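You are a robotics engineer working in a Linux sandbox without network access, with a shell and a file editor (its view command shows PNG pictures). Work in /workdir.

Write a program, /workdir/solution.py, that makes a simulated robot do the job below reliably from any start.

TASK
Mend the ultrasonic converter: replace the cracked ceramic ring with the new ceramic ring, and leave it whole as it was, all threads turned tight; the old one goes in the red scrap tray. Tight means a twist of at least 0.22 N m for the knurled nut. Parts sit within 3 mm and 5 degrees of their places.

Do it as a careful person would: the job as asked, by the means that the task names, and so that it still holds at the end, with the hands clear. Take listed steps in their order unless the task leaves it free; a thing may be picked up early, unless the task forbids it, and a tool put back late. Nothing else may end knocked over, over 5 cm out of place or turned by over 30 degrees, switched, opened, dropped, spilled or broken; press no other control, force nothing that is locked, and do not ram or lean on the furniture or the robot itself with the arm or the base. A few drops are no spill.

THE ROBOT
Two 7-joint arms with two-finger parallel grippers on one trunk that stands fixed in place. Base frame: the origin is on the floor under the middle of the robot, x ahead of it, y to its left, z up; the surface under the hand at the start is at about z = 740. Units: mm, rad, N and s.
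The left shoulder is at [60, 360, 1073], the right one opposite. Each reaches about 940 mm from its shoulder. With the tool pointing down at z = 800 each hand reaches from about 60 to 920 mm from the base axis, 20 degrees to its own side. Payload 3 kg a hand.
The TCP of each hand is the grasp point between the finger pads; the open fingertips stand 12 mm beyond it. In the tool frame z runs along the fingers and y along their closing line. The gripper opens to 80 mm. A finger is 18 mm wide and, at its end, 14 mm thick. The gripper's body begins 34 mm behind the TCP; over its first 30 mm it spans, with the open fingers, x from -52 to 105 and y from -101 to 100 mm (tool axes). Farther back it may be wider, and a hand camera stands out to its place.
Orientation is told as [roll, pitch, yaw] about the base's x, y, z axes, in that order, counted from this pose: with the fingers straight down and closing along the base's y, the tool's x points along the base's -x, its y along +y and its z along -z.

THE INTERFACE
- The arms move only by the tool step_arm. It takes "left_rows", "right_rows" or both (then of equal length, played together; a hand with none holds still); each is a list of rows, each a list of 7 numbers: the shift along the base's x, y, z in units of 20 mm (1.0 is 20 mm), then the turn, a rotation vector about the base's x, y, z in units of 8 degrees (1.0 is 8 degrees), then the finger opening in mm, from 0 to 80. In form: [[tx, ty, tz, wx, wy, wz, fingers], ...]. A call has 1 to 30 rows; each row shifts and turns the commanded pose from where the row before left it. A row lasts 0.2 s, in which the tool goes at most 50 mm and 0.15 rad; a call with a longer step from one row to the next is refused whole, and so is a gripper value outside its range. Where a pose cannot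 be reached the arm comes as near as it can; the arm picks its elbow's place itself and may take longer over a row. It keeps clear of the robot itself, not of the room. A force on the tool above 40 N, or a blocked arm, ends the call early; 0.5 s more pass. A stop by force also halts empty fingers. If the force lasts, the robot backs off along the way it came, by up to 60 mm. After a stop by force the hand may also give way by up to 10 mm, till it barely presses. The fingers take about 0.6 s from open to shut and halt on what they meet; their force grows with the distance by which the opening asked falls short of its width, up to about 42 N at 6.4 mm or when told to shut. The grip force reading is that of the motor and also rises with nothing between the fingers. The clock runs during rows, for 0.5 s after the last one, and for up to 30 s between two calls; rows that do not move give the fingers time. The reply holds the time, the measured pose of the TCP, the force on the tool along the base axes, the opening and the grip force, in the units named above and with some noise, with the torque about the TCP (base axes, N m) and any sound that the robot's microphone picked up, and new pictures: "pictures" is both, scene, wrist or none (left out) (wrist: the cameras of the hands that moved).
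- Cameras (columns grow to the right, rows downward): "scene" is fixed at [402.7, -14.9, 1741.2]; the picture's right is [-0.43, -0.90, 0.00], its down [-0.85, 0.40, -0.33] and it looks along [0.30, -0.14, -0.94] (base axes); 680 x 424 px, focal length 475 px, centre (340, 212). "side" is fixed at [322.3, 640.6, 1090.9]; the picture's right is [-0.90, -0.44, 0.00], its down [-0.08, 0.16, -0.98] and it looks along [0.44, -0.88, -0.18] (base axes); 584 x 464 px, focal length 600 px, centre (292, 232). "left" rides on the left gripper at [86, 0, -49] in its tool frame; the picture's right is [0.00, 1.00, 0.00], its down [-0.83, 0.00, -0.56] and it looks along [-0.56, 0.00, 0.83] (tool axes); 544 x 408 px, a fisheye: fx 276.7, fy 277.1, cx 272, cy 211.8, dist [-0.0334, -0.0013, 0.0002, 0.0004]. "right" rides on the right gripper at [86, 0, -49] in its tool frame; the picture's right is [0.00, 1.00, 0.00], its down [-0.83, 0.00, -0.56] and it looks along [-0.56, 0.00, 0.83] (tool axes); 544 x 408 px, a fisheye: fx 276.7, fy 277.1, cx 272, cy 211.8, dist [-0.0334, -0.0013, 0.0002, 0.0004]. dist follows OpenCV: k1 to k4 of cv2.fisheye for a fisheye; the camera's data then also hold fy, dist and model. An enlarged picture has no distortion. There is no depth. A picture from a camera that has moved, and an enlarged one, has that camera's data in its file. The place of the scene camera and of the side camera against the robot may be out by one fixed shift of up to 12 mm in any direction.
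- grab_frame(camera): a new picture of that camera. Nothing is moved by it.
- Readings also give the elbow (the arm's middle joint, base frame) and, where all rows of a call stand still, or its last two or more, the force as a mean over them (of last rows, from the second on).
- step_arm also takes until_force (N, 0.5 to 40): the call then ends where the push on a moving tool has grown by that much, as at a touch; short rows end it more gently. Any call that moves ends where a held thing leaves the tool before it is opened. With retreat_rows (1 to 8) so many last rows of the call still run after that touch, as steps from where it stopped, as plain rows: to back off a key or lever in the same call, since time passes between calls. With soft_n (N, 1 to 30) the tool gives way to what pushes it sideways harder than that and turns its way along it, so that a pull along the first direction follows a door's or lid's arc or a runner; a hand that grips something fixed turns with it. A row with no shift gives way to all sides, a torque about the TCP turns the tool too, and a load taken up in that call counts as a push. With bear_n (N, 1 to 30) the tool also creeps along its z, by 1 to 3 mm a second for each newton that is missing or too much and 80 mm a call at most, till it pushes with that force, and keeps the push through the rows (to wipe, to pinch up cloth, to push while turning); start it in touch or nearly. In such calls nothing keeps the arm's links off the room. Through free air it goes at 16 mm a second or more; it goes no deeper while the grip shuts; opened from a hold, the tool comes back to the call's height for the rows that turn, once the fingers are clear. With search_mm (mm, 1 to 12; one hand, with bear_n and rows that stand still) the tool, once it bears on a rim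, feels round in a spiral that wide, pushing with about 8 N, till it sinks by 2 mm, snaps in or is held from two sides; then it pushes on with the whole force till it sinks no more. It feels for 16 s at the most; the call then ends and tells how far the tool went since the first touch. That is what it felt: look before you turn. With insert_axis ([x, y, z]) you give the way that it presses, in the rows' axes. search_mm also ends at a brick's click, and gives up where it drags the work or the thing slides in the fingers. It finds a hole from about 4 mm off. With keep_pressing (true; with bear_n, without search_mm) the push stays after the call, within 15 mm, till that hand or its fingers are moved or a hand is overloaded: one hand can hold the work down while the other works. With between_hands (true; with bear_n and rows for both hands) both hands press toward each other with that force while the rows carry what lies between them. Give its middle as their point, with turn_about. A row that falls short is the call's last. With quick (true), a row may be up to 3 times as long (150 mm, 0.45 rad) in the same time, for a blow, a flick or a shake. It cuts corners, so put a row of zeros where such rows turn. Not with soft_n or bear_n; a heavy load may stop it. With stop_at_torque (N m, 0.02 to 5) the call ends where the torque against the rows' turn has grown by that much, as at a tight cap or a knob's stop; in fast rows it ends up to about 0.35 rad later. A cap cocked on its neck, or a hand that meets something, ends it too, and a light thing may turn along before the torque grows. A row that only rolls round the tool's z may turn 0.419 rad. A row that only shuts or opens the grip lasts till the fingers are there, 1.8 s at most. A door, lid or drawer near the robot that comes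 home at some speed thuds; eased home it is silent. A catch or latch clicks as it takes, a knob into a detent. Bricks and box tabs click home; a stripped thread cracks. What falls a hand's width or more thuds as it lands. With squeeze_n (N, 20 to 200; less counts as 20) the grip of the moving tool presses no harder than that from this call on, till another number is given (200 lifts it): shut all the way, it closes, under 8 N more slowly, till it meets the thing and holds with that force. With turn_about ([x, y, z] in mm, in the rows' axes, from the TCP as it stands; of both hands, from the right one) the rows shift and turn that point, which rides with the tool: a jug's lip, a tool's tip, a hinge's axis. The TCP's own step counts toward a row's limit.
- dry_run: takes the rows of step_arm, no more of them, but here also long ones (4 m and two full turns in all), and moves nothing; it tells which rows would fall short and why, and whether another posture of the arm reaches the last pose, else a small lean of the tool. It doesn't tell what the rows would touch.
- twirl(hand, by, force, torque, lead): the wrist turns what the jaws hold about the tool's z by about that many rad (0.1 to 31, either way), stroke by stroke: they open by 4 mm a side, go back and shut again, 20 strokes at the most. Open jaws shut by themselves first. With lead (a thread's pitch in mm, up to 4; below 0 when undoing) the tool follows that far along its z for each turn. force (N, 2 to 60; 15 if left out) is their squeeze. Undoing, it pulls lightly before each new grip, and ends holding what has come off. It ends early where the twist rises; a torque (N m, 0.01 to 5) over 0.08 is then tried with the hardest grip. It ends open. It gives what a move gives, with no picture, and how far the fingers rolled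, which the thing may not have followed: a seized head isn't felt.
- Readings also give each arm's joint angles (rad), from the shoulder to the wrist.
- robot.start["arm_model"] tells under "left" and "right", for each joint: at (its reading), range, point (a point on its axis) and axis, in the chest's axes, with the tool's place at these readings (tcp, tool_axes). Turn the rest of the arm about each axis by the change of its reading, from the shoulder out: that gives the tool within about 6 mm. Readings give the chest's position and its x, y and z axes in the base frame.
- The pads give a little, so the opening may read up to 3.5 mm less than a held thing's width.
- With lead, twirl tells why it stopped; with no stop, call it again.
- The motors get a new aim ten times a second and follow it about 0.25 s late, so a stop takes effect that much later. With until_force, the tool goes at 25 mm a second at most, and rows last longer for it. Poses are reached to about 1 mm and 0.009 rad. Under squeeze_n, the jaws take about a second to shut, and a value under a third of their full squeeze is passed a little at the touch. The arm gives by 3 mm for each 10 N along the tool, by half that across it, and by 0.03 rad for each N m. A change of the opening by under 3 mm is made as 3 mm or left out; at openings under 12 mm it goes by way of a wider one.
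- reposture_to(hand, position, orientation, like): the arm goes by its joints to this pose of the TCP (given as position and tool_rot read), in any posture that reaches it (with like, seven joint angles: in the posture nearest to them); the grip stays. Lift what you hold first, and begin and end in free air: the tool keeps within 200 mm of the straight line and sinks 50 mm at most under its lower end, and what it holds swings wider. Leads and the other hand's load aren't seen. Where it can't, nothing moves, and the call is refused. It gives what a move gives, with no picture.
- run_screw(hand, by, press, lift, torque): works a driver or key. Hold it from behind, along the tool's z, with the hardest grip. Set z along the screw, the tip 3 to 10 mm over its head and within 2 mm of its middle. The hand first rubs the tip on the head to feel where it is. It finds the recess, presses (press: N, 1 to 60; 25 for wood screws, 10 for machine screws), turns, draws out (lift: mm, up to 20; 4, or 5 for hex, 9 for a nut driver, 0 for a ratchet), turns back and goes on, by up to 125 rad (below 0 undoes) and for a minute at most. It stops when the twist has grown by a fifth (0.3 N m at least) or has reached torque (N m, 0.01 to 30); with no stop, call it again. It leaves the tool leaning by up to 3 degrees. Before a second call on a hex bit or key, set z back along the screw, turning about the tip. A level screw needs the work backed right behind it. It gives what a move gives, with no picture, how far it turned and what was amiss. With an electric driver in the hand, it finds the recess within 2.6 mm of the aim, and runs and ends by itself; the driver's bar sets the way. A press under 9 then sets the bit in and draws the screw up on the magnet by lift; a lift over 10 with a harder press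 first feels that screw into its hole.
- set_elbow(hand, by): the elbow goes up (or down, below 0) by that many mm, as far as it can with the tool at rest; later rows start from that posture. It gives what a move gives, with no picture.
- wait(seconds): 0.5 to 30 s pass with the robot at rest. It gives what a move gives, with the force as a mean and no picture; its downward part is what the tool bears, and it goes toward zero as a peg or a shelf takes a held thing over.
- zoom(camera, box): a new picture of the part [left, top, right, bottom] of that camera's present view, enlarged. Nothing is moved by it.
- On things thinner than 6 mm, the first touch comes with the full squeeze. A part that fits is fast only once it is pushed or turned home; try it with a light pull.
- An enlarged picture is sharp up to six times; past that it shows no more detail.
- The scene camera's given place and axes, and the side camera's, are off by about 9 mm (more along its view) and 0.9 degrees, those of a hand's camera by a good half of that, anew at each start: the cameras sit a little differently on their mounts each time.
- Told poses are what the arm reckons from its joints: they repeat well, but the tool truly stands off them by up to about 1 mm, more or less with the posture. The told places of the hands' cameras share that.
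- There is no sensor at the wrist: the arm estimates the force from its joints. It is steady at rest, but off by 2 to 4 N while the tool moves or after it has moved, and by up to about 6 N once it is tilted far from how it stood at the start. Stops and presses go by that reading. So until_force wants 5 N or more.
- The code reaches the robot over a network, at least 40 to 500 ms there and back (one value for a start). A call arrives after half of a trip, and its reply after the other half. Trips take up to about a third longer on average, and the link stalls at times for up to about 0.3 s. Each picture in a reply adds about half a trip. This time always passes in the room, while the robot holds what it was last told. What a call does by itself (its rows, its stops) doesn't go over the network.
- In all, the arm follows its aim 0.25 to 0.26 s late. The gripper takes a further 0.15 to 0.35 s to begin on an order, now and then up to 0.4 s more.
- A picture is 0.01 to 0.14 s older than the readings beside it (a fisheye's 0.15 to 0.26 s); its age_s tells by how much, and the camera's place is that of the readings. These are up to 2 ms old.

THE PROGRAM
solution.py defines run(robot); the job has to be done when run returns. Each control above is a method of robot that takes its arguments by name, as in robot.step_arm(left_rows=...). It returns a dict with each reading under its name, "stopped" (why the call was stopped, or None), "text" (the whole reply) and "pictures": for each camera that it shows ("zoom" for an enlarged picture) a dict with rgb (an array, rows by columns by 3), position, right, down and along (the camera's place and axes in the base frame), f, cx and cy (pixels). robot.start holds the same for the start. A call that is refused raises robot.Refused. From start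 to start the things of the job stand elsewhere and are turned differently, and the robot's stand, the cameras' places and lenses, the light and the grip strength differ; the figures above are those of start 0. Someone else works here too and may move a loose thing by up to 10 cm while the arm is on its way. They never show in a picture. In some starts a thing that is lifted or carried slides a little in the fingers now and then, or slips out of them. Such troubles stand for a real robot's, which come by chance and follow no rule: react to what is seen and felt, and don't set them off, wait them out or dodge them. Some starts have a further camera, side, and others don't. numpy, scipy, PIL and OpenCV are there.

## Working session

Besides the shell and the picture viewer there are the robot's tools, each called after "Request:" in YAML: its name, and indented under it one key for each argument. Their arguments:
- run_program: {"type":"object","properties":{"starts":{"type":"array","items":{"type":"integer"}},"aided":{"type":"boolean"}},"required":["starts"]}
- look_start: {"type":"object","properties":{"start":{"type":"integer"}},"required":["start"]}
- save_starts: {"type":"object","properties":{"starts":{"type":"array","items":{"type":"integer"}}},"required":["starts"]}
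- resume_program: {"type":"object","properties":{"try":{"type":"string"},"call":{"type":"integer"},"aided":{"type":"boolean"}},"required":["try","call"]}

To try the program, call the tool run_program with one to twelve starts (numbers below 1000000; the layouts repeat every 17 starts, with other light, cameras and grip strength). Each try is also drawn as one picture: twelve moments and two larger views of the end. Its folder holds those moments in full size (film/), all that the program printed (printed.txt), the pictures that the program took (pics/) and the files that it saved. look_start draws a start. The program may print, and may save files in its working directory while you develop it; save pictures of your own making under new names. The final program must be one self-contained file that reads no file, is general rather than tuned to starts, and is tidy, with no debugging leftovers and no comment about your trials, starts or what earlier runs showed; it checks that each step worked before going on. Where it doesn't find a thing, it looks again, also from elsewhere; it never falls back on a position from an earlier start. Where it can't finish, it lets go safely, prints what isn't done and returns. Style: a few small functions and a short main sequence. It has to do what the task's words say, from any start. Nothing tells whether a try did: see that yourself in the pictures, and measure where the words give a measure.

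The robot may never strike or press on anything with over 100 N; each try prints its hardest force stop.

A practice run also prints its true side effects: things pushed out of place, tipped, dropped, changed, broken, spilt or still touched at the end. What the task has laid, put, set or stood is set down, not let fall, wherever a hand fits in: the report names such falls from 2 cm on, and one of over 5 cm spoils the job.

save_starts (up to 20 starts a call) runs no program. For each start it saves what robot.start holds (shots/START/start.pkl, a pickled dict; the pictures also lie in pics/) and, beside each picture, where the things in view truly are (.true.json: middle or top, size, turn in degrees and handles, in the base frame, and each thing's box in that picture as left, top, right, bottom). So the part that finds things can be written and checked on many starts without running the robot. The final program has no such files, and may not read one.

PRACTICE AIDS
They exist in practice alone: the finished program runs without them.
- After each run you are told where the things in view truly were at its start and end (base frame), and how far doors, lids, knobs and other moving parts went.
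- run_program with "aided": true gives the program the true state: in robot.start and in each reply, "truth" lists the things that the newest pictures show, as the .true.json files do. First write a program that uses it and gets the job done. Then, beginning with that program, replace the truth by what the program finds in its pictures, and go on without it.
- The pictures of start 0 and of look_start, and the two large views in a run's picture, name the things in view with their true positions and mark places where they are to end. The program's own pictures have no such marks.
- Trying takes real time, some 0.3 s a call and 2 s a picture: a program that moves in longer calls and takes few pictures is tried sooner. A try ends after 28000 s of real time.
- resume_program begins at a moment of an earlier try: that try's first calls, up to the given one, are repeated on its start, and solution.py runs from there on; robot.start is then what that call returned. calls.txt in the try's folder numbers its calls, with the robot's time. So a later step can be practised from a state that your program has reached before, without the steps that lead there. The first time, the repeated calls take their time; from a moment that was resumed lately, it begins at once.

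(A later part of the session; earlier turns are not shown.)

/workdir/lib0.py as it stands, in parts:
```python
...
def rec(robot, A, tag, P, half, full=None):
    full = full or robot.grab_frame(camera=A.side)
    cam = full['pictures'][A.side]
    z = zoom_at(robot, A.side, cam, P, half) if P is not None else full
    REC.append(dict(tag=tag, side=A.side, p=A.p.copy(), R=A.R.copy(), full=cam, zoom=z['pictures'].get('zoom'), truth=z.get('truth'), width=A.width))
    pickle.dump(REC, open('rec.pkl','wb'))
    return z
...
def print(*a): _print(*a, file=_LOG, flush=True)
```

```bash
cd /workdir && cat src/c_arm.py && cat lib0.py && cat exp2.py
```

```text
# ---------------------------------------------------------------- moving

def tool_axes(turn):
    """The tool's axes as columns, for [roll, pitch, yaw]."""
    return Rotation.from_euler('xyz', turn).as_matrix() @ np.diag([-1.0, 1.0, -1.0])


def upright(yaw):
    return np.array([0.0, 0.0, yaw])


class Arm:
    """One arm with its gripper and camera. A pose is x, y, z, roll, pitch and yaw."""

    def __init__(self, robot, side):
        self.robot, self.side = robot, side
        model = robot.start['arm_model'][side]
        self.shoulder = np.add(model['point'][0], robot.start['chest position'])
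        self.wrist_range = model['range'][6]
        self.table_z = 740.0
        self.mount = np.zeros(6)
        self.table_hue = table_hue(robot.start['pictures'][side])
        self.opening = 80.0
        self.load = None
        self.note(robot.start, halted=True)

    def note(self, reply, halted):
        """Takes in a reply. Where a call halted, the robot's aim is where the tool got to."""
        self.reply = reply
        self.pose = np.array(reply[f'{self.side}_position'] + reply[f'{self.side}_tool_rot'], float)
        joints = reply[f'{self.side}_joint angles']
        wound = joints[0] + joints[2] - joints[6]
        self.pose[5] = wound + wrapped(self.pose[5] - wound)
        self.pose[2] -= self.table_z
        if halted:
            self.aim = self.pose.copy()

    def step(self, rows, pictures='none', **options):
        rows = [[*map(float, row), float(self.opening)] for row in rows]
        reply = self.robot.step_arm(**{f'{self.side}_rows': rows}, pictures=pictures, **options)
        self.note(reply, halted=bool(reply['stopped']) or 'bear_n' in options)
        return reply['stopped']

    def move(self, xy=None, z=None, turn=None, speed=170, feel=None):
        """Goes straight to a pose. With feel (N) it stops at a touch, and tells whether there was one."""
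        goal = self.aim.copy()
        for where, value in ((slice(2), xy), (2, z), (slice(3, 6), turn)):
            if value is not None:
                goal[where] = value
        count = 1 + int(max(distance(goal[:3], self.aim[:3]) / (0.2 * speed), abs(goal - self.aim)[3:].sum() / 0.14))
        poses = np.linspace(self.aim, goal, count + 1)
        turns = Rotation.from_euler('xyz', poses[:, 3:])
        rows = np.hstack([np.diff(poses[:, :3], axis=0) / 20, (turns[1:] * turns[:-1].inv()).as_rotvec(degrees=True) / 8])
        self.aim, stopped = goal, None
        while len(rows) and not stopped:
            stopped, rows = self.step(rows[:30], **({'until_force': feel} if feel else {})), rows[30:]
        if self.load and not self.holds(self.load):
            raise Setback(f'the {self.load.name} slipped from the fingers')
        if stopped and not feel:
            raise Setback(f'the {self.side} arm was {stopped}')
        return bool(stopped)

    def go(self, xy=None, z=None, turn=None, feel=None):
        """Moves through free air, and makes sure that the tool arrives."""
        if self.move(xy, z, turn, speed=25 if feel else 170, feel=feel):
            raise Setback(f'the {self.side} hand met something')
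        if distance(self.pose[:3], self.aim[:3]) > 6 or distance(self.pose[3:], self.aim[3:]) > 0.06:
            raise Setback(f'the {self.side} hand fell short')

    def settle(self, xy):
        """Trims the aim until the tool stands over xy."""
        for _ in range(4):
            if distance(self.pose[:2], xy) > 0.35:
                self.move(self.aim[:2] + 0.7 * (xy - self.pose[:2]))

    def lower(self, z):
        """Feels its way down until the tool bears on something, or is at z."""
        if self.move(z=z, speed=15, feel=5):
            self.move(z=z, speed=10, feel=7)

    def grip(self, opening):
        self.opening = min(opening, 80)
        self.step([np.zeros(6)])

    def holds(self, part):
        width, force = self.reply[f'{self.side}_gripper_width'], self.reply[f'{self.side}_finger_force']
        return force > 8 and abs(width - (part.width - 1)) < 2.5

    def seize(self, part):
        self.grip(0)
        if not self.holds(part):
            raise Setback(f'the fingers missed the {part.name}')
        self.load = part

    def release(self):
        part, self.load = self.load, None
        self.grip(part.width + 10)

    def twirl(self, by, torque):
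        """Turns the nut with the hardest grip; tells why that stopped and how far the fingers rolled."""
        reply = self.robot.twirl(hand=self.side, by=by, force=60, torque=torque, lead=PITCH * np.sign(by))
        self.note(reply, halted=True)
        self.opening = 0 if self.holds(NUT) else NUT.width + 16
        return reply['stopped'] or '', reply['fingers rolled']

    def camera(self, picture):
        """A picture of this hand's camera, with its place put right."""
        cam = dict(picture, position=np.subtract(picture['position'], [0, 0, self.table_z]), table_hue=self.table_hue)
        return remounted(cam, self.mount)

    def look(self, point=None, radius=40):
        """A picture from the hand at rest: the whole view, or what lies within radius of a point."""
        self.step([np.zeros(6)], pictures='wrist')
        cam = self.camera(self.reply['pictures'][self.side])
        if point is None:
            return cam
        size = np.array(cam['rgb'].shape[1::-1])
        half = min(int(radius * cam['f'] / distance(cam['position'], point)), size[1] // 2)
        u, v = project(cam, point).clip(half, size - half).astype(int).tolist()
        return self.camera(self.robot.zoom(camera=self.side, box=[u - half, v - half, u + half, v + half])['pictures']['zoom'])

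    def bearing(self, xy):
        return np.arctan2(*(xy - self.shoulder[:2])[::-1])

    def reaches(self, xy, z, turn):
        """Whether the wrist comes there with the elbow still bent, and can turn the hand that way."""
        along = tool_axes(turn)[:, 2]
        out = np.array([*xy, z + self.table_z]) - 207 * along - self.shoulder
        stretch = np.hypot(out @ along, np.linalg.norm(np.cross(out, along)) - 88)
        return 330 < stretch < 708 and self.wrist_range[0] + 0.5 < self.bearing(xy) - turn[2] < self.wrist_range[1] - 0.3

    def towards(self, xy):
        """The place nearest to xy over which the upright hand comes with ease."""
        return self.shoulder[:2] + heading(self.bearing(xy)) * min(distance(xy, self.shoulder[:2]), 770)

    def rest(self):
        """Takes the hand up and out to its own side."""
        home = np.array([480, self.shoulder[1]])
        if distance(self.aim[:2], home) > 10:
            self.go(z=max(self.aim[2], 260))
            self.go(home, 360, upright(0))


def table_hue(picture):
    return np.median(hues(picture, plane((680, -50), 740, 180, 4)), axis=(0, 1))
import numpy as np, cv2, pickle
from scipy.spatial.transform import Rotation as Rot
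DOWN = np.diag([-1.0, 1.0, -1.0])
def rot_of(rpy): return Rot.from_euler('xyz', rpy).as_matrix() @ DOWN
def yawed(a, pitch=0.0): return rot_of([0, np.radians(pitch), np.radians(a)])
class Arm:
    def __init__(s, robot, side):
        s.robot, s.side = robot, side
        s.take(robot.start); s.sync(); s.open = 80.0 if s.width>78 else (0.0 if robot.start[side+'_finger_force']>5 else s.width)
    def take(s, r):
        s.r = r
        s.p = np.array(r[s.side+'_position']); s.R = rot_of(r[s.side+'_tool_rot'])
        s.f = np.array(r[s.side+'_wrist_force']); s.width = r[s.side+'_gripper_width']
        return r
    def sync(s): s.cp, s.cR = s.p.copy(), s.R.copy()
    def show(s, tag=''):
        r=s.r; k=s.side
        extra=[l for l in r['text'].split('\n') if not l.startswith(('left_','right_','chest','t:','truth','stopped','right joints','left joints'))]
        print(tag, 't=%.1f'%r['t'], r[k+'_position'], r[k+'_tool_rot'], 'F', r[k+'_wrist_force'], 'T', r[k+'_wrist_torque'], 'w', r[k+'_gripper_width'], r[k+'_finger_force'], r['stopped'], extra)
    def rows(s, rows, **kw):
        kw.setdefault('pictures', 'none')
        r = s.take(s.robot.step_arm(**{s.side+'_rows': rows}, **kw))
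        for row in rows:
            s.cp = s.cp + 20*np.array(row[:3]); s.cR = Rot.from_rotvec(np.radians(8*np.array(row[3:6]))).as_matrix() @ s.cR
        if r['stopped'] or 'bear_n' in kw or 'soft_n' in kw: s.sync()
        return r
    def twirl(s, **kw):
        r = s.take(s.robot.twirl(hand=s.side, **kw)); s.sync(); s.open = 0 if r[s.side+'_finger_force']>3 else s.width
        return r
    def settle(s, p, R=None, n=3, tol=0.25):
        for _ in range(n):
            e = np.array(p, float) - s.p
            w = np.zeros(3) if R is None else Rot.from_matrix(R @ s.R.T).as_rotvec()
            if np.abs(e).max() < tol and np.abs(w).max()<0.003: break
            s.rows([[*(e/20), *(np.degrees(w)/8), s.open]])
        s.sync()
    def move(s, p=None, R=None, fingers=None, step=35.0, **kw):
        if fingers is not None: s.open = fingers
        d = np.zeros(3) if p is None else np.array(p, float) - s.cp
        w = np.zeros(3) if R is None else Rot.from_matrix(R @ s.cR.T).as_rotvec()
        n = int(max(1, np.ceil(np.linalg.norm(d)/step), np.ceil(np.linalg.norm(w)/0.13)))
        row = [*(d/n/20), *(np.degrees(w)/n/8), s.open]
        while n > 0:
            r = s.rows([row]*min(n,30), **kw); n -= 30
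            if r['stopped']: break
        return r
    def grip(s, w, **kw):
        s.open = w
        return s.rows([[0]*6+[w]], **kw)
def truth(r, names=None):
    for t in r.get('truth', []):
        if 'centre' in t and (names is None or any(n in t['name'] for n in names)): print('   ', t['name'], t['centre'], t['yaw'], t['tilt'], t['foot_top_z'])
def project(cam, P):
    d = np.asarray(P, float) - cam['position']
    x, y, z = d @ cam['right'], d @ cam['down'], d @ cam['along']
    if cam.get('model') == 'fisheye':
        r = np.hypot(x, y) + 1e-9; th = np.arctan2(r, z); k = cam['dist']
        td = th*(1+k[0]*th**2+k[1]*th**4+k[2]*th**6+k[3]*th**8)
        return np.stack([cam['cx']+cam['f']*td*x/r, cam['cy']+cam['fy']*td*y/r], -1)
    return np.stack([cam['cx']+cam['f']*x/z, cam['cy']+cam['f']*y/z], -1)
def zoom_at(robot, name, cam, P, half):
    u, v = project(cam, P); h, w = cam['rgb'].shape[:2]
    u=np.clip(u,half,w-half); v=np.clip(v,half,h-half)
    return robot.zoom(camera=name, box=[int(u-half), int(v-half), int(u+half), int(v+half)])
SIDE0 = dict(position=np.array([322.3,640.6,1090.9]),right=np.array([-0.8958,-0.4444,0]),down=np.array([-0.0778,0.1569,-0.9845]),along=np.array([0.4376,-0.882,-0.1752]),f=600.4,cx=292,cy=232,rgb=np.zeros((464,584,3)))
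REC=[]
def rec(robot, A, tag, P, half, full=None):
    full = full or robot.grab_frame(camera=A.side)
    cam = full['pictures'][A.side]
    z = zoom_at(robot, A.side, cam, P, half) if P is not None else full
    REC.append(dict(tag=tag, side=A.side, p=A.p.copy(), R=A.R.copy(), full=cam, zoom=z['pictures'].get('zoom'), truth=z.get('truth'), width=A.width))
    pickle.dump(REC, open('rec.pkl','wb'))
    return z
def tget(r, name):
    return [t for t in r['truth'] if t['name']==name]
_LOG=open('log.txt','w')
_print=print
def print(*a): _print(*a, file=_LOG, flush=True)
def job(robot):
    R=Arm(robot,'right'); C=np.array([770,-60.])
    def allp(tag):
        r=robot.grab_frame(camera='right'); print(tag,R.r['right_position'],R.r['right_wrist_force'],R.width,[(t['name'][:5],t['centre'],t['yaw']) for t in r['truth'] if 'centre' in t and abs(t['centre'][0]-770)<8 and abs(t['centre'][1]+60)<8])
    R.open=60; R.move([*C,895]); R.move([C[0]-3,C[1],895],yawed(90)); R.move([C[0]-3,C[1],853],step=10); allp('at')
    R.grip(0); allp('squeezed'); R.grip(60); allp('open')
    R.move([*C,895]); R.move([*C,895],yawed(0)); R.move([*C,853],step=10); R.grip(0); allp('grip')
    z=R.cp[2]
    for lift in (6,12):
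        R.move([*C,z+lift],step=4); allp('lift %d'%lift)
    R.move([*C,HIGH]); R.move([610,-340,HIGH]); R.move([610,-340,760]); R.move([610,-340,750],step=2,until_force=5); R.grip(60); R.move([610,-340,HIGH])
    R.move([*C,HIGH],fingers=30); R.move([C[0]-24,C[1],900]); R.move([C[0]-24,C[1],853],step=10); R.grip(0); allp('tab')
    for lift in (6,12,18):
        R.move([C[0]-24,C[1],853+lift],step=4); allp('lift %d'%lift)
HIGH=925
def run(robot):
    import traceback
    try: job(robot)
    except Exception: print(traceback.format_exc())
```

```bash
cd /workdir && cat exp.py && ls runs && cat sheet.py && cat runs/014_start0/log.txt | head -80
```

```text
def run(robot):
    R = Arm(robot,'right'); L = Arm(robot,'left')
    C = np.array(tget(robot.start,'converter cover')[0]['centre'][:2])
    HIGH=925
    def near(r, name, xy):
        ts=tget(r,name)
        return min(ts,key=lambda t:np.hypot(*(np.array(t['centre'][:2])-xy))) if ts else None
    def look(A, tag, P, half, name=None):
        A.rows([[0]*6+[A.open]])
        r=rec(robot,A,tag,P,half)
        if name:
            t=near(r,name,P[:2]); print('   LOOK',tag,np.round(P),t and (t['centre'],t['yaw'],t['tilt'])); return t
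        return r
    def down(A,xy,z,tag):
        A.move([*xy,z+8], step=25); A.move([*xy,z-6], step=2, until_force=5); A.show('down '+tag)
    def park(A,xy,z,name,high=HIGH,off=0):
        A.move([xy[0]+off,xy[1],high], yawed(0)); down(A,[xy[0]+off,xy[1]],z,name); A.grip(A.width+14); A.move(A.cp+[0,0,45]); look(A,'parked '+name,np.array([*xy,z-8]),50,name); A.move([*A.cp[:2],high])
    def unstack(name,z,w,off=0):
        xy=C+[off,0]
        R.move([*C,915], yawed(0), fingers=w); look(R,'stack '+name,np.array([*C,852]),55,name)
        R.move([*xy,900]); R.move([*xy,z+5], step=15); R.move([*xy,z], step=1.5, until_force=5); R.show('at '+name)
        R.grip(0); R.show('grip')
        R.move(R.cp+[0,0,10], step=4); r=look(R,'lifted '+name,np.array([*C,845]),70); truth(r,['ceramic','electrode','block'])
        R.rows([[a/20,0,0,0,0,0,0] for a in (1.5,0,-3,0,1.5)]+[[0,a/20,0,0,0,0,0] for a in (1.5,0,-3,0,1.5)]); R.show('wiggled')
        r=look(R,'wiggled '+name,np.array([*C,845]),70); truth(r,['ceramic','electrode','block'])
        R.move([*xy,HIGH], step=8); look(R,'held '+name,np.array([*C,HIGH-8]),65,name)
    def fetch(A,name,xy,z,w,off=0,high=HIGH):
        for k in range(3):
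            A.move([*xy,high], yawed(0), fingers=w); A.move([*xy,z+50]); t=look(A,'table '+name,np.array([*xy,z-8]),50,name)
            n=np.array(t['centre'][:2])+[-off/8,0]
            moved=np.hypot(*(n-xy))>6; xy=n
            if not moved: break
        A.move([xy[0]+off,xy[1],z+6], step=15); A.move([xy[0]+off,xy[1],z], step=2, until_force=5); A.grip(0); A.show('grip '+name)
        A.move([*A.cp[:2],high], step=20)
    def restack(name,z,off=0,high=HIGH):
        xy=C+[off,0]
        R.move([*xy,high], yawed(0)); t=look(R,'held '+name,np.array([*C,high-8]),65,name)
        R.move([*xy,902], step=10); R.move([*xy,z-(0 if z==846 else 4)], step=4, until_force=6); R.show('seat '+name)
        R.grip(R.width+10); R.move([*xy,915], step=15); look(R,'stack '+name,np.array([*C,852]),55,name)
    S={n:np.array([610,C[1]-120-80*k]) for k,n in enumerate(['nut','block','ring','el'])}; S['cover']=np.array([770,C[1]-400])
    ring=np.array(tget(robot.start,'ceramic ring')[0]['centre'][:2])
    if np.hypot(*(ring-[60,-360]))>790 and np.hypot(*(ring-[60,360]))<790:
        fetch(L,'ceramic ring',ring,754,60); ring=np.array([600,160.]); park(L,ring,754,'ceramic ring')
    L.move([480,380,1100])
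    R.move([*C,990], fingers=45); R.move([*C,930]); look(R,'cover',np.array([*C,880]),95)
    R.grip(0); R.move([*C,924]); R.move([*C,912], step=1.5, until_force=5); R.show('touch knob'); R.move([*C,925]); R.grip(45)
    R.move([*C,903.5], step=10); R.grip(0); R.move([*C,925], step=2); R.show('pop'); R.move([*C,985], step=15); look(R,'held cover',R.p-[0,0,30],110)
    park(R,S['cover'],831.5,'converter cover',985)
    R.move([*C,985]); R.move([*C,915], fingers=45); look(R,'stack knurled nut',np.array([*C,862]),55)
    R.move([*C,879], step=15); R.twirl(by=-3.0, force=60, torque=1.0, lead=-1.5); R.show('twirl')
    for k in range(6):
        R.twirl(by=-20, force=20, lead=-1.5); R.show('twirl')
        if R.r['right_finger_force']>3: break
    R.grip(0); R.move([*R.cp[:2], HIGH], step=5)
    y=np.degrees(R.r['right_tool_rot'][2]); y=y+360 if y<-100 else y
    R.move(R=yawed(y/2)); R.move([*C,HIGH],yawed(0)); look(R,'held knurled nut',R.p-[0,0,8],60,'knurled nut')
    park(R,S['nut'],756,'knurled nut')
    unstack('steel back block',864,52); park(R,S['block'],758,'steel back block')
    unstack('ceramic ring',853,52); park(R,S['ring'],755,'ceramic ring')
    unstack('copper electrode',853,30,-24); park(R,S['el'],757,'copper electrode',off=-24)
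    unstack('cracked ceramic ring',844,52)
    T=np.array(tget(R.take(R.robot.step_arm(right_rows=[[0]*7],pictures='wrist')),'red scrap tray')[0]['top'][:2])
    park(R,T,761,'cracked ceramic ring')
    R.move([*C,HIGH]); R.move([*C,915]); look(R,'stud',np.array([*C,852]),55); R.move([*C,HIGH])
    fetch(R,'ceramic ring',ring,756,60); restack('ceramic ring',846)
    fetch(R,'copper electrode',S['el'],757,30,-24); restack('copper electrode',853,-24)
    fetch(R,'ceramic ring',S['ring'],755,55); restack('ceramic ring',853)
    fetch(R,'steel back block',S['block'],758,55); restack('steel back block',864)
    fetch(R,'knurled nut',S['nut'],756,48)
    R.move([*C,HIGH]); look(R,'held knurled nut',R.p-[0,0,8],60,'knurled nut')
    R.move([*C,900], step=10); R.move([*C,880], step=1.5, until_force=5); R.show('nut on')
    for k in range(4):
        R.twirl(by=31, force=20, lead=1.5, torque=0.35); R.show('twirl'); print(R.r['stopped'])
        if R.r['stopped']: break
    R.move([*R.cp[:2],HIGH], step=10); y=np.degrees(R.r['right_tool_rot'][2]); y=y+360 if y<-100 else y
    R.move(R=yawed(y/2)); R.move([*C,915],yawed(0)); truth(look(R,'stack knurled nut',np.array([*C,862]),55))
    R.move([*C,985]); fetch(R,'converter cover',S['cover'],831.5,45,high=985)
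    R.move([*C,985]); look(R,'held cover',R.p-[0,0,30],110,'converter cover')
    R.move([*C,915], step=4, until_force=6); R.show('cover low')
    R.move([*C,895], step=1, until_force=30); R.show('cover push')
    R.grip(45); R.move([*C,930]); truth(look(R,'cover',np.array([*C,880]),95))
    R.move([*C,990]); R.move([550,-350,1050])
001_start0
003_start0
004_start0
005_start0
006_start0
007_start0
008_start0
009_start0
010_start0
011_start0
012_start1
012_start11
012_start13
012_start17
012_start2
012_start3
012_start34
012_start4
012_start5
012_start6
012_start7
012_start9
013_start0
013_start1
013_start11
013_start13
013_start14
013_start2
013_start3
013_start5
013_start6
013_start7
013_start8
013_start9
014_start0
015_start0
016_start0
017_start0
018_start0
019_start13
020_start13
import sys
from PIL import Image, ImageDraw
def sheet(files, out, cols=3, w=None, labels=None):
    ims=[Image.open(f).convert('RGB') if isinstance(f,str) else Image.fromarray(f) for f in files]
    W=w or max(i.width for i in ims)
    ims=[i.resize((W,int(i.height*W/i.width)), Image.LANCZOS) for i in ims]
    H=max(i.height for i in ims)
    rows=(len(ims)+cols-1)//cols
    S=Image.new('RGB',(W*cols,H*rows))
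    d=ImageDraw.Draw(S)
    for k,i in enumerate(ims):
        S.paste(i,((k%cols)*W,(k//cols)*H))
        lab = labels[k] if labels else (files[k][-34:] if isinstance(files[k],str) else str(k))
        d.text(((k%cols)*W+3,(k//cols)*H+3),lab,fill=(255,255,0))
    S.save(out)
if __name__=='__main__':
    sheet(sys.argv[4:], sys.argv[1], int(sys.argv[2]), int(sys.argv[3]) or None)
down copper electrode t=336.9 [587.8, -419.7, 757.9] [0.0, 0.0, -0.005] F [-0.7, -1.4, 0.2] T [-0.06, 0.05, 0.0] w 11.0 41.8 stopped in row 6 (right hand): the force on the tool changed by as much as was asked; the commanded pose now lies on the row's line, as far along as the tool got []
   LOOK parked copper electrode [ 610. -420.  749.] ([610.0, -420.0, 749.0], 178.0, 0)
   LOOK stack cracked ceramic ring [770. -60. 852.] ([770.0, -61.0, 832.0], -91.0, 0)
at cracked ceramic ring t=350.1 [769.4, -60.0, 845.2] [-0.002, 0.0, 0.001] F [0.2, -0.3, 2.1] T [-0.09, 0.07, -0.01] w 52.0 0.0 None []
grip t=351.9 [769.5, -60.0, 845.2] [0.0, -0.004, 0.002] F [0.3, -0.4, 2.5] T [-0.08, 0.08, 0.01] w 36.7 42.2 None []
    ceramic ring [671.0, 67.0, 744.0] -70.0 0 [740.0, 748.0]
    steel back block [610.0, -261.0, 749.0] -90.0 0 [740.0, 758.0]
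    cracked ceramic ring [769.0, -59.0, 841.0] -91.0 0 [837.0, 845.0]
wiggled t=356.7 [769.2, -60.0, 854.2] [-0.001, -0.002, 0.002] F [0.0, 1.0, -1.6] T [-0.36, 0.11, -0.2] w 36.7 41.3 None []
    ceramic ring [671.0, 67.0, 744.0] -70.0 0 [740.0, 748.0]
    steel back block [610.0, -261.0, 749.0] -90.0 0 [740.0, 758.0]
    cracked ceramic ring [770.0, -60.0, 841.0] -91.0 0 [837.0, 845.0]
   LOOK held cracked ceramic ring [770. -60. 917.] ([770.0, -60.0, 912.0], -91.0, 0)
down cracked ceramic ring t=367.7 [709.6, -250.5, 761.0] [0.0, -0.002, 0.0] F [-0.3, 0.7, -0.5] T [-0.23, -0.11, -0.11] w 36.7 41.3 stopped in row 6 (right hand): the force on the tool changed by as much as was asked; the commanded pose now lies on the row's line, as far along as the tool got []
   LOOK parked cracked ceramic ring [ 710. -250.  753.] ([710.0, -250.0, 748.0], -91.0, 0)
   LOOK table ceramic ring [671.  67. 748.] ([671.0, 67.0, 744.0], -70.0, 0)
grip ceramic ring t=385.6 [671.2, 67.4, 755.5] [0.001, 0.003, 0.002] F [0.6, 0.2, 0.2] T [-0.11, 0.1, 0.18] w 36.2 41.6 None []
   LOOK held ceramic ring [770. -60. 917.] ([770.0, -59.0, 913.0], -71.0, 0)
seat ceramic ring t=395.3 [769.9, -59.8, 845.8] [0.002, 0.003, 0.002] F [0.0, 1.5, -0.3] T [-0.34, -0.15, -0.14] w 36.2 41.4 None []
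   LOOK stack ceramic ring [770. -60. 852.] ([770.0, -60.0, 832.0], -71.0, 0)
   LOOK table copper electrode [ 610. -420.  749.] ([610.0, -420.0, 749.0], 178.0, 0)
grip copper electrode t=408.7 [590.0, -419.3, 756.4] [0.002, 0.002, 0.0] F [1.0, -1.1, 0.3] T [-0.09, 0.07, 0.02] w 11.2 41.5 None []
   LOOK held copper electrode [770. -60. 917.] ([767.0, -60.0, 917.0], 178.0, 0)
seat copper electrode t=421.5 [747.1, -59.0, 852.1] [0.002, 0.003, 0.0] F [-0.3, 0.3, 0.7] T [-0.31, 0.18, -0.1] w 11.2 41.9 stopped in row 14 (right hand): the force on the tool changed by as much as was asked; the commanded pose now lies on the row's line, as far along as the tool got []
   LOOK stack copper electrode [770. -60. 852.] ([767.0, -60.0, 845.0], 178.0, 0)
   LOOK table ceramic ring [ 610. -340.  747.] ([611.0, -339.0, 744.0], -90.0, 0)
grip ceramic ring t=434.1 [610.6, -338.9, 754.9] [-0.001, 0.003, 0.0] F [0.5, -0.9, 1.6] T [-0.14, 0.14, -0.02] w 36.9 42.8 None []
   LOOK held ceramic ring [770. -60. 917.] ([770.0, -60.0, 832.0], -71.0, 0)
seat ceramic ring t=445.0 [769.9, -60.4, 852.5] [-0.001, 0.002, 0.002] F [0.2, -0.2, -0.4] T [-0.29, -0.04, 0.1] w 36.9 42.1 stopped in row 14 (right hand): the force on the tool changed by as much as was asked; the commanded pose now lies on the row's line, as far along as the tool got []
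   LOOK stack ceramic ring [770. -60. 852.] ([770.0, -60.0, 842.0], -90.0, 0)
   LOOK table steel back block [ 610. -260.  750.] ([610.0, -261.0, 749.0], -90.0, 0)
grip steel back block t=457.8 [609.5, -260.6, 757.9] [-0.002, -0.002, 0.0] F [0.5, 0.0, -0.5] T [-0.02, 0.24, -0.19] w 37.5 41.4 None []
   LOOK held steel back block [770. -60. 917.] ([769.0, -59.0, 917.0], -90.0, 0)
seat steel back block t=467.9 [770.0, -59.6, 863.7] [0.0, -0.002, 0.002] F [1.0, 0.5, 0.2] T [-0.23, 0.09, -0.05] w 37.5 42.2 stopped in row 11 (right hand): the force on the tool changed by as much as was asked; the commanded pose now lies on the row's line, as far along as the tool got []
   LOOK stack steel back block [770. -60. 852.] ([770.0, -59.0, 855.0], -90.0, 0)
   LOOK table knurled nut [ 610. -180.  748.] ([610.0, -178.0, 747.0], 85.0, 0)
grip knurled nut t=480.3 [609.8, -178.2, 755.8] [0.0, -0.002, 0.0] F [0.1, -1.2, -0.3] T [-0.09, -0.07, -0.08] w 29.0 41.6 None []
   LOOK held knurled nut [770. -60. 917.] ([769.0, -59.0, 916.0], 85.0, 0)
nut on t=489.9 [770.1, -60.5, 888.6] [0.0, -0.002, 0.0] F [0.9, 0.2, 0.3] T [-0.21, -0.04, -0.11] w 28.9 41.5 stopped in row 12 (right hand): the force on the tool changed by as much as was asked; the commanded pose now lies on the row's line, as far along as the tool got []
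twirl t=555.1 [769.9, -61.5, 885.8] [-0.009, -0.012, -1.412] F [-0.3, 0.1, -0.2] T [-0.05, -0.06, -0.01] w 45.2 0.0 None ['fingers rolled: 17.104', 'strokes: 6']
None
twirl t=621.2 [769.9, -60.5, 883.1] [-0.009, -0.002, -1.424] F [0.2, -0.3, -0.3] T [-0.17, 0.08, -0.06] w 45.0 0.1 None ['fingers rolled: 15.708', 'strokes: 6']
None
twirl t=690.7 [769.9, -62.0, 881.6] [-0.005, -0.008, -1.407] F [-1.7, 0.6, -0.1] T [-0.37, -0.26, -0.11] w 44.9 0.1 None ['fingers rolled: 15.708', 'strokes: 6']
None
twirl t=761.9 [770.0, -60.3, 881.0] [-0.004, 0.007, -1.386] F [-1.5, -0.3, 0.7] T [-0.25, -0.17, -0.04] w 44.7 0.0 None ['fingers rolled: 15.708', 'strokes: 6']
None
    ceramic ring [771.0, -59.0, 832.0] -71.0 0 [828.0, 836.0]
    copper electrode [767.0, -60.0, 845.0] 177.0 0 [836.0, 854.0]
    ceramic ring [770.0, -60.0, 842.0] -91.0 0 [838.0, 846.0]
    steel back block [770.0, -59.0, 855.0] -92.0 0 [846.0, 864.0]
    knurled nut [770.0, -60.0, 871.0] 86.0 0 [864.0, 878.0]
    converter cover [771.0, -459.0, 787.0] -90.0 0 [740.0, 834.0]
    cracked ceramic ring [710.0, -250.0, 748.0] -91.0 0 [744.0, 752.0]
    scrap tray [710.0, -250.0, 755.0] -90.0 0 [740.0, 770.0]
    leaflet [1066.0, -151.0, 873.0] -87.0 0 [740.0, 1005.0]
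   LOOK table converter cover [ 770. -460.  824.] ([771.0, -459.0, 787.0], -90.0, 0)
grip converter cover t=779.0 [770.3, -459.2, 830.3] [0.002, -0.003, -0.006] F [0.2, -0.6, 0.5] T [0.01, 0.08, -0.03] w 19.2 42.4 None []
   LOOK held cover [769. -61. 954.] ([769.0, -60.0, 941.0], -90.0, 0)
cover low t=789.5 [769.3, -60.4, 914.4] [0.0, -0.005, -0.006] F [1.9, 0.9, -0.6] T [-0.29, 0.23, 0.07] w 19.2 42.2 None []
cover push t=794.0 [770.5, -60.1, 903.0] [0.002, -0.012, -0.005] F [0.0, 0.0, 11.6] T [-0.27, -0.05, 0.05] w 19.2 41.9 None []
    ceramic ring [771.0, -59.0, 832.0] -71.0 0 [828.0, 836.0]
    converter cover [770.0, -60.0, 860.0] -90.0 0 [813.0, 907.0]
    cracked ceramic ring [710.0, -250.0, 748.0] -91.0 0 [744.0, 752.0]
    scrap tray [710.0, -250.0, 755.0] -90.0 0 [740.0, 770.0]
    leaflet [1066.0, -151.0, 873.0] -87.0 0 [740.0, 1005.0]
```

View /workdir/start0/pics/000_scene.png

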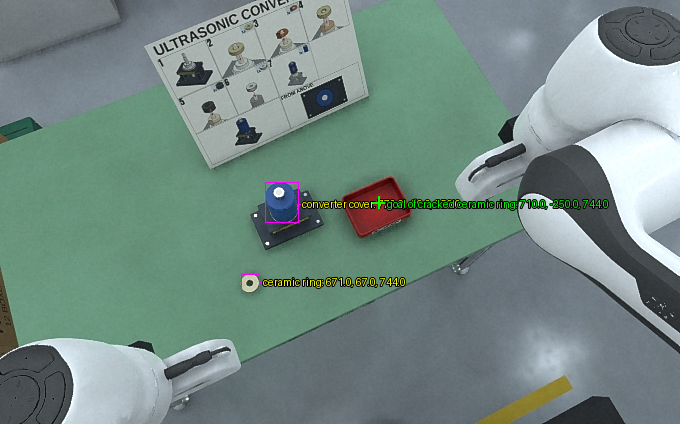

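View /workdir/start0/pics/000_side.png

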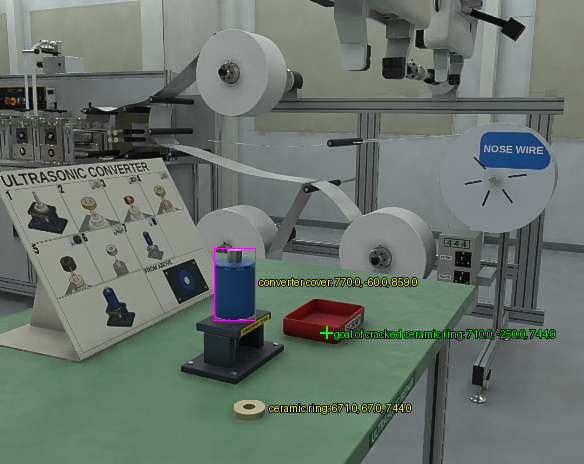

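```bash
cd /workdir && ls v | head -80; ls runs/001_start0/pics | head -30; python3 - <<'E'
import pickle
for r in ['runs/013_start0','runs/014_start0','runs/012_start1']:
    d=pickle.load(open(r+'/rec.pkl','rb'))
    print(r,[(x['tag'],x['side'][0]) for x in d])
s=pickle.load(open('shots/0/start.pkl','rb'))
print(s.keys()); print(s['arm_model']['right'].keys()); print(s['arm_model']['right'])
print({k:[kk for kk in v] for k,v in s['pictures'].items()})
print(pickle.load(open('mounts.pkl','rb')))
E
```

```text
a.png
b.png
000_left.json
000_left.png
000_right.json
000_right.png
000_scene.json
000_scene.png
000_side.json
000_side.png
001_zoom.json
001_zoom.png
002_zoom.json
002_zoom.png
003_zoom.json
003_zoom.png
004_zoom.json
004_zoom.png
005_zoom.json
005_zoom.png
006_zoom.json
006_zoom.png
007_zoom.json
007_zoom.png
008_zoom.json
008_zoom.png
009_zoom.json
009_zoom.png
010_zoom.json
010_zoom.png
011_zoom.json
011_zoom.png
runs/013_start0 [('cover', 'r'), ('held cover', 'r'), ('parked converter cover', 'r'), ('stack knurled nut', 'r'), ('held knurled nut', 'r'), ('parked knurled nut', 'r'), ('stack steel back block', 'r'), ('lifted steel back block', 'r'), ('wiggled steel back block', 'r'), ('held steel back block', 'r'), ('parked steel back block', 'r'), ('stack ceramic ring', 'r'), ('lifted ceramic ring', 'r'), ('wiggled ceramic ring', 'r'), ('held ceramic ring', 'r'), ('parked ceramic ring', 'r'), ('stack copper electrode', 'r'), ('lifted copper electrode', 'r'), ('wiggled copper electrode', 'r')]
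runs/014_start0 [('parked copper electrode', 'r'), ('stack cracked ceramic ring', 'r'), ('lifted cracked ceramic ring', 'r'), ('wiggled cracked ceramic ring', 'r'), ('held cracked ceramic ring', 'r'), ('parked cracked ceramic ring', 'r'), ('stud', 'r'), ('table ceramic ring', 'r'), ('held ceramic ring', 'r'), ('stack ceramic ring', 'r'), ('table copper electrode', 'r'), ('held copper electrode', 'r'), ('stack copper electrode', 'r'), ('table ceramic ring', 'r'), ('held ceramic ring', 'r'), ('stack ceramic ring', 'r'), ('table steel back block', 'r'), ('held steel back block', 'r'), ('stack steel back block', 'r'), ('table knurled nut', 'r'), ('held knurled nut', 'r'), ('stack knurled nut', 'r'), ('table converter cover', 'r'), ('held cover', 'r'), ('cover', 'r')]
runs/012_start1 [('cover', 'r'), ('cover', 'r'), ('cover', 'r'), ('cover', 'r'), ('cover held', 'r'), ('stack', 'r')]
dict_keys(['stopped', 'text', 't', 'left_position', 'left_tool_rot', 'left_wrist_force', 'left_wrist_torque', 'left_gripper_width', 'left_finger_force', 'left_joint angles', 'left_elbow', 'right_position', 'right_tool_rot', 'right_wrist_force', 'right_wrist_torque', 'right_gripper_width', 'right_finger_force', 'right_joint angles', 'right_elbow', 'chest position', 'chest axes', 'pictures', 'arm_model'])
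dict_keys(['at', 'range', 'point', 'axis', 'slides', 'tcp', 'tool_axes'])
{'at': [0.03962, -0.22602, -0.01117, 2.09649, -0.00244, 1.27252, 0.03002], 'range': [[-2.86234, 2.86234], [-1.72788, 1.72788], [-2.86234, 2.86234], [0.10472, 3.03687], [-2.86234, 2.86234], [-0.57596, 3.12414], [-3.64774, 2.07694]], 'point': [[60.0, -360.0, 0.0], [60.0, -360.0, 0.0], [-10.7, -362.8, 308.0], [69.6, -360.5, 326.4], [460.7, -349.2, 291.9], [460.7, -349.2, 291.9], [548.5, -346.6, 184.7]], 'axis': [[0.0, 0.0, 1.0], [-0.0396, 0.9992, 0.0], [-0.2238, -0.0089, 0.9746], [-0.0288, 0.9996, 0.0025], [0.955, 0.0282, -0.2953], [-0.0295, 0.9996, 0.0002], [-0.0016, 0.0002, -1.0]], 'slides': [False, False, False, False, False, False, False], 'tcp': [548.3, -346.6, 84.7], 'tool_axes': [[-1.0, 0.0006, 0.0016], [0.0006, 1.0, 0.0002], [-0.0016, 0.0002, -1.0]]}
{'scene': ['position', 'right', 'down', 'along', 'f', 'cx', 'cy', 'age_s', 'rgb'], 'right': ['position', 'right', 'down', 'along', 'f', 'cx', 'cy', 'fy', 'dist', 'model', 'age_s', 'rgb'], 'left': ['position', 'right', 'down', 'along', 'f', 'cx', 'cy', 'fy', 'dist', 'model', 'age_s', 'rgb'], 'side': ['position', 'right', 'down', 'along', 'f', 'cx', 'cy', 'age_s', 'rgb']}
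{1: array([ 6.28482562e-02, -3.06337409e+00, -3.21951334e+00,  2.86542123e-03,
        1.37197781e-03,  8.98294065e-04]), 2: array([-8.74079464e-02,  2.67528872e+00, -4.12643933e+00,  4.31880632e-04,
        5.17931985e-03,  3.12536890e-03]), 3: array([ 3.44229431e+00,  1.36863709e+00, -5.42603413e-01, -5.71214180e-04,
        2.52023047e-03,  6.11646556e-04]), 4: array([-2.12187541e+00, -5.02902465e+00,  1.42238172e+00,  1.15177026e-03,
       -8.72482526e-03, -3.21580885e-03]), 5: array([-2.12785727e-01, -2.27639216e+00, -1.38987131e+01,  3.96216468e-03,
       -4.33178115e-03, -2.68084180e-03]), 6: array([ 1.98474589e-01,  2.55959836e+00, -2.37012667e+00, -4.30802716e-04,
       -2.89734919e-03, -2.10501308e-03]), 7: array([-1.98244543e+00, -1.08139562e+00,  5.53567116e+00, -1.00619184e-03,
       -6.26242448e-05,  6.96880342e-04]), 9: array([ 4.37890326e+00,  2.13760383e+00, -1.11095104e+01,  1.00899006e-03,
        3.36440486e-03,  7.94722209e-04]), 11: array([-1.96789000e+00,  5.54858649e+00, -1.04953203e+01,  4.29889151e-04,
        1.92273600e-03,  2.06065475e-03]), 13: array([ 6.30783887e-01,  2.01133478e-01,  3.92760029e+00, -1.91574665e-03,
       -2.50422695e-03, -1.95710288e-03]), 17: array([-5.78266998e-01,  3.61905880e+00, -5.78143203e+00,  9.14786815e-05,
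       -2.96687208e-03, -1.52088059e-03]), 34: array([-4.56040045e+00, -1.89650972e-01,  1.20994768e+01, -1.93774784e-03,
       -5.49526072e-03, -2.03286406e-03])}
```

```bash
cd /workdir && python3 sheet.py v/a.png 4 400 runs/001_start0/pics/00[1-9]_zoom.png runs/001_start0/pics/01[01]_zoom.png
```

```text
(no output)
```

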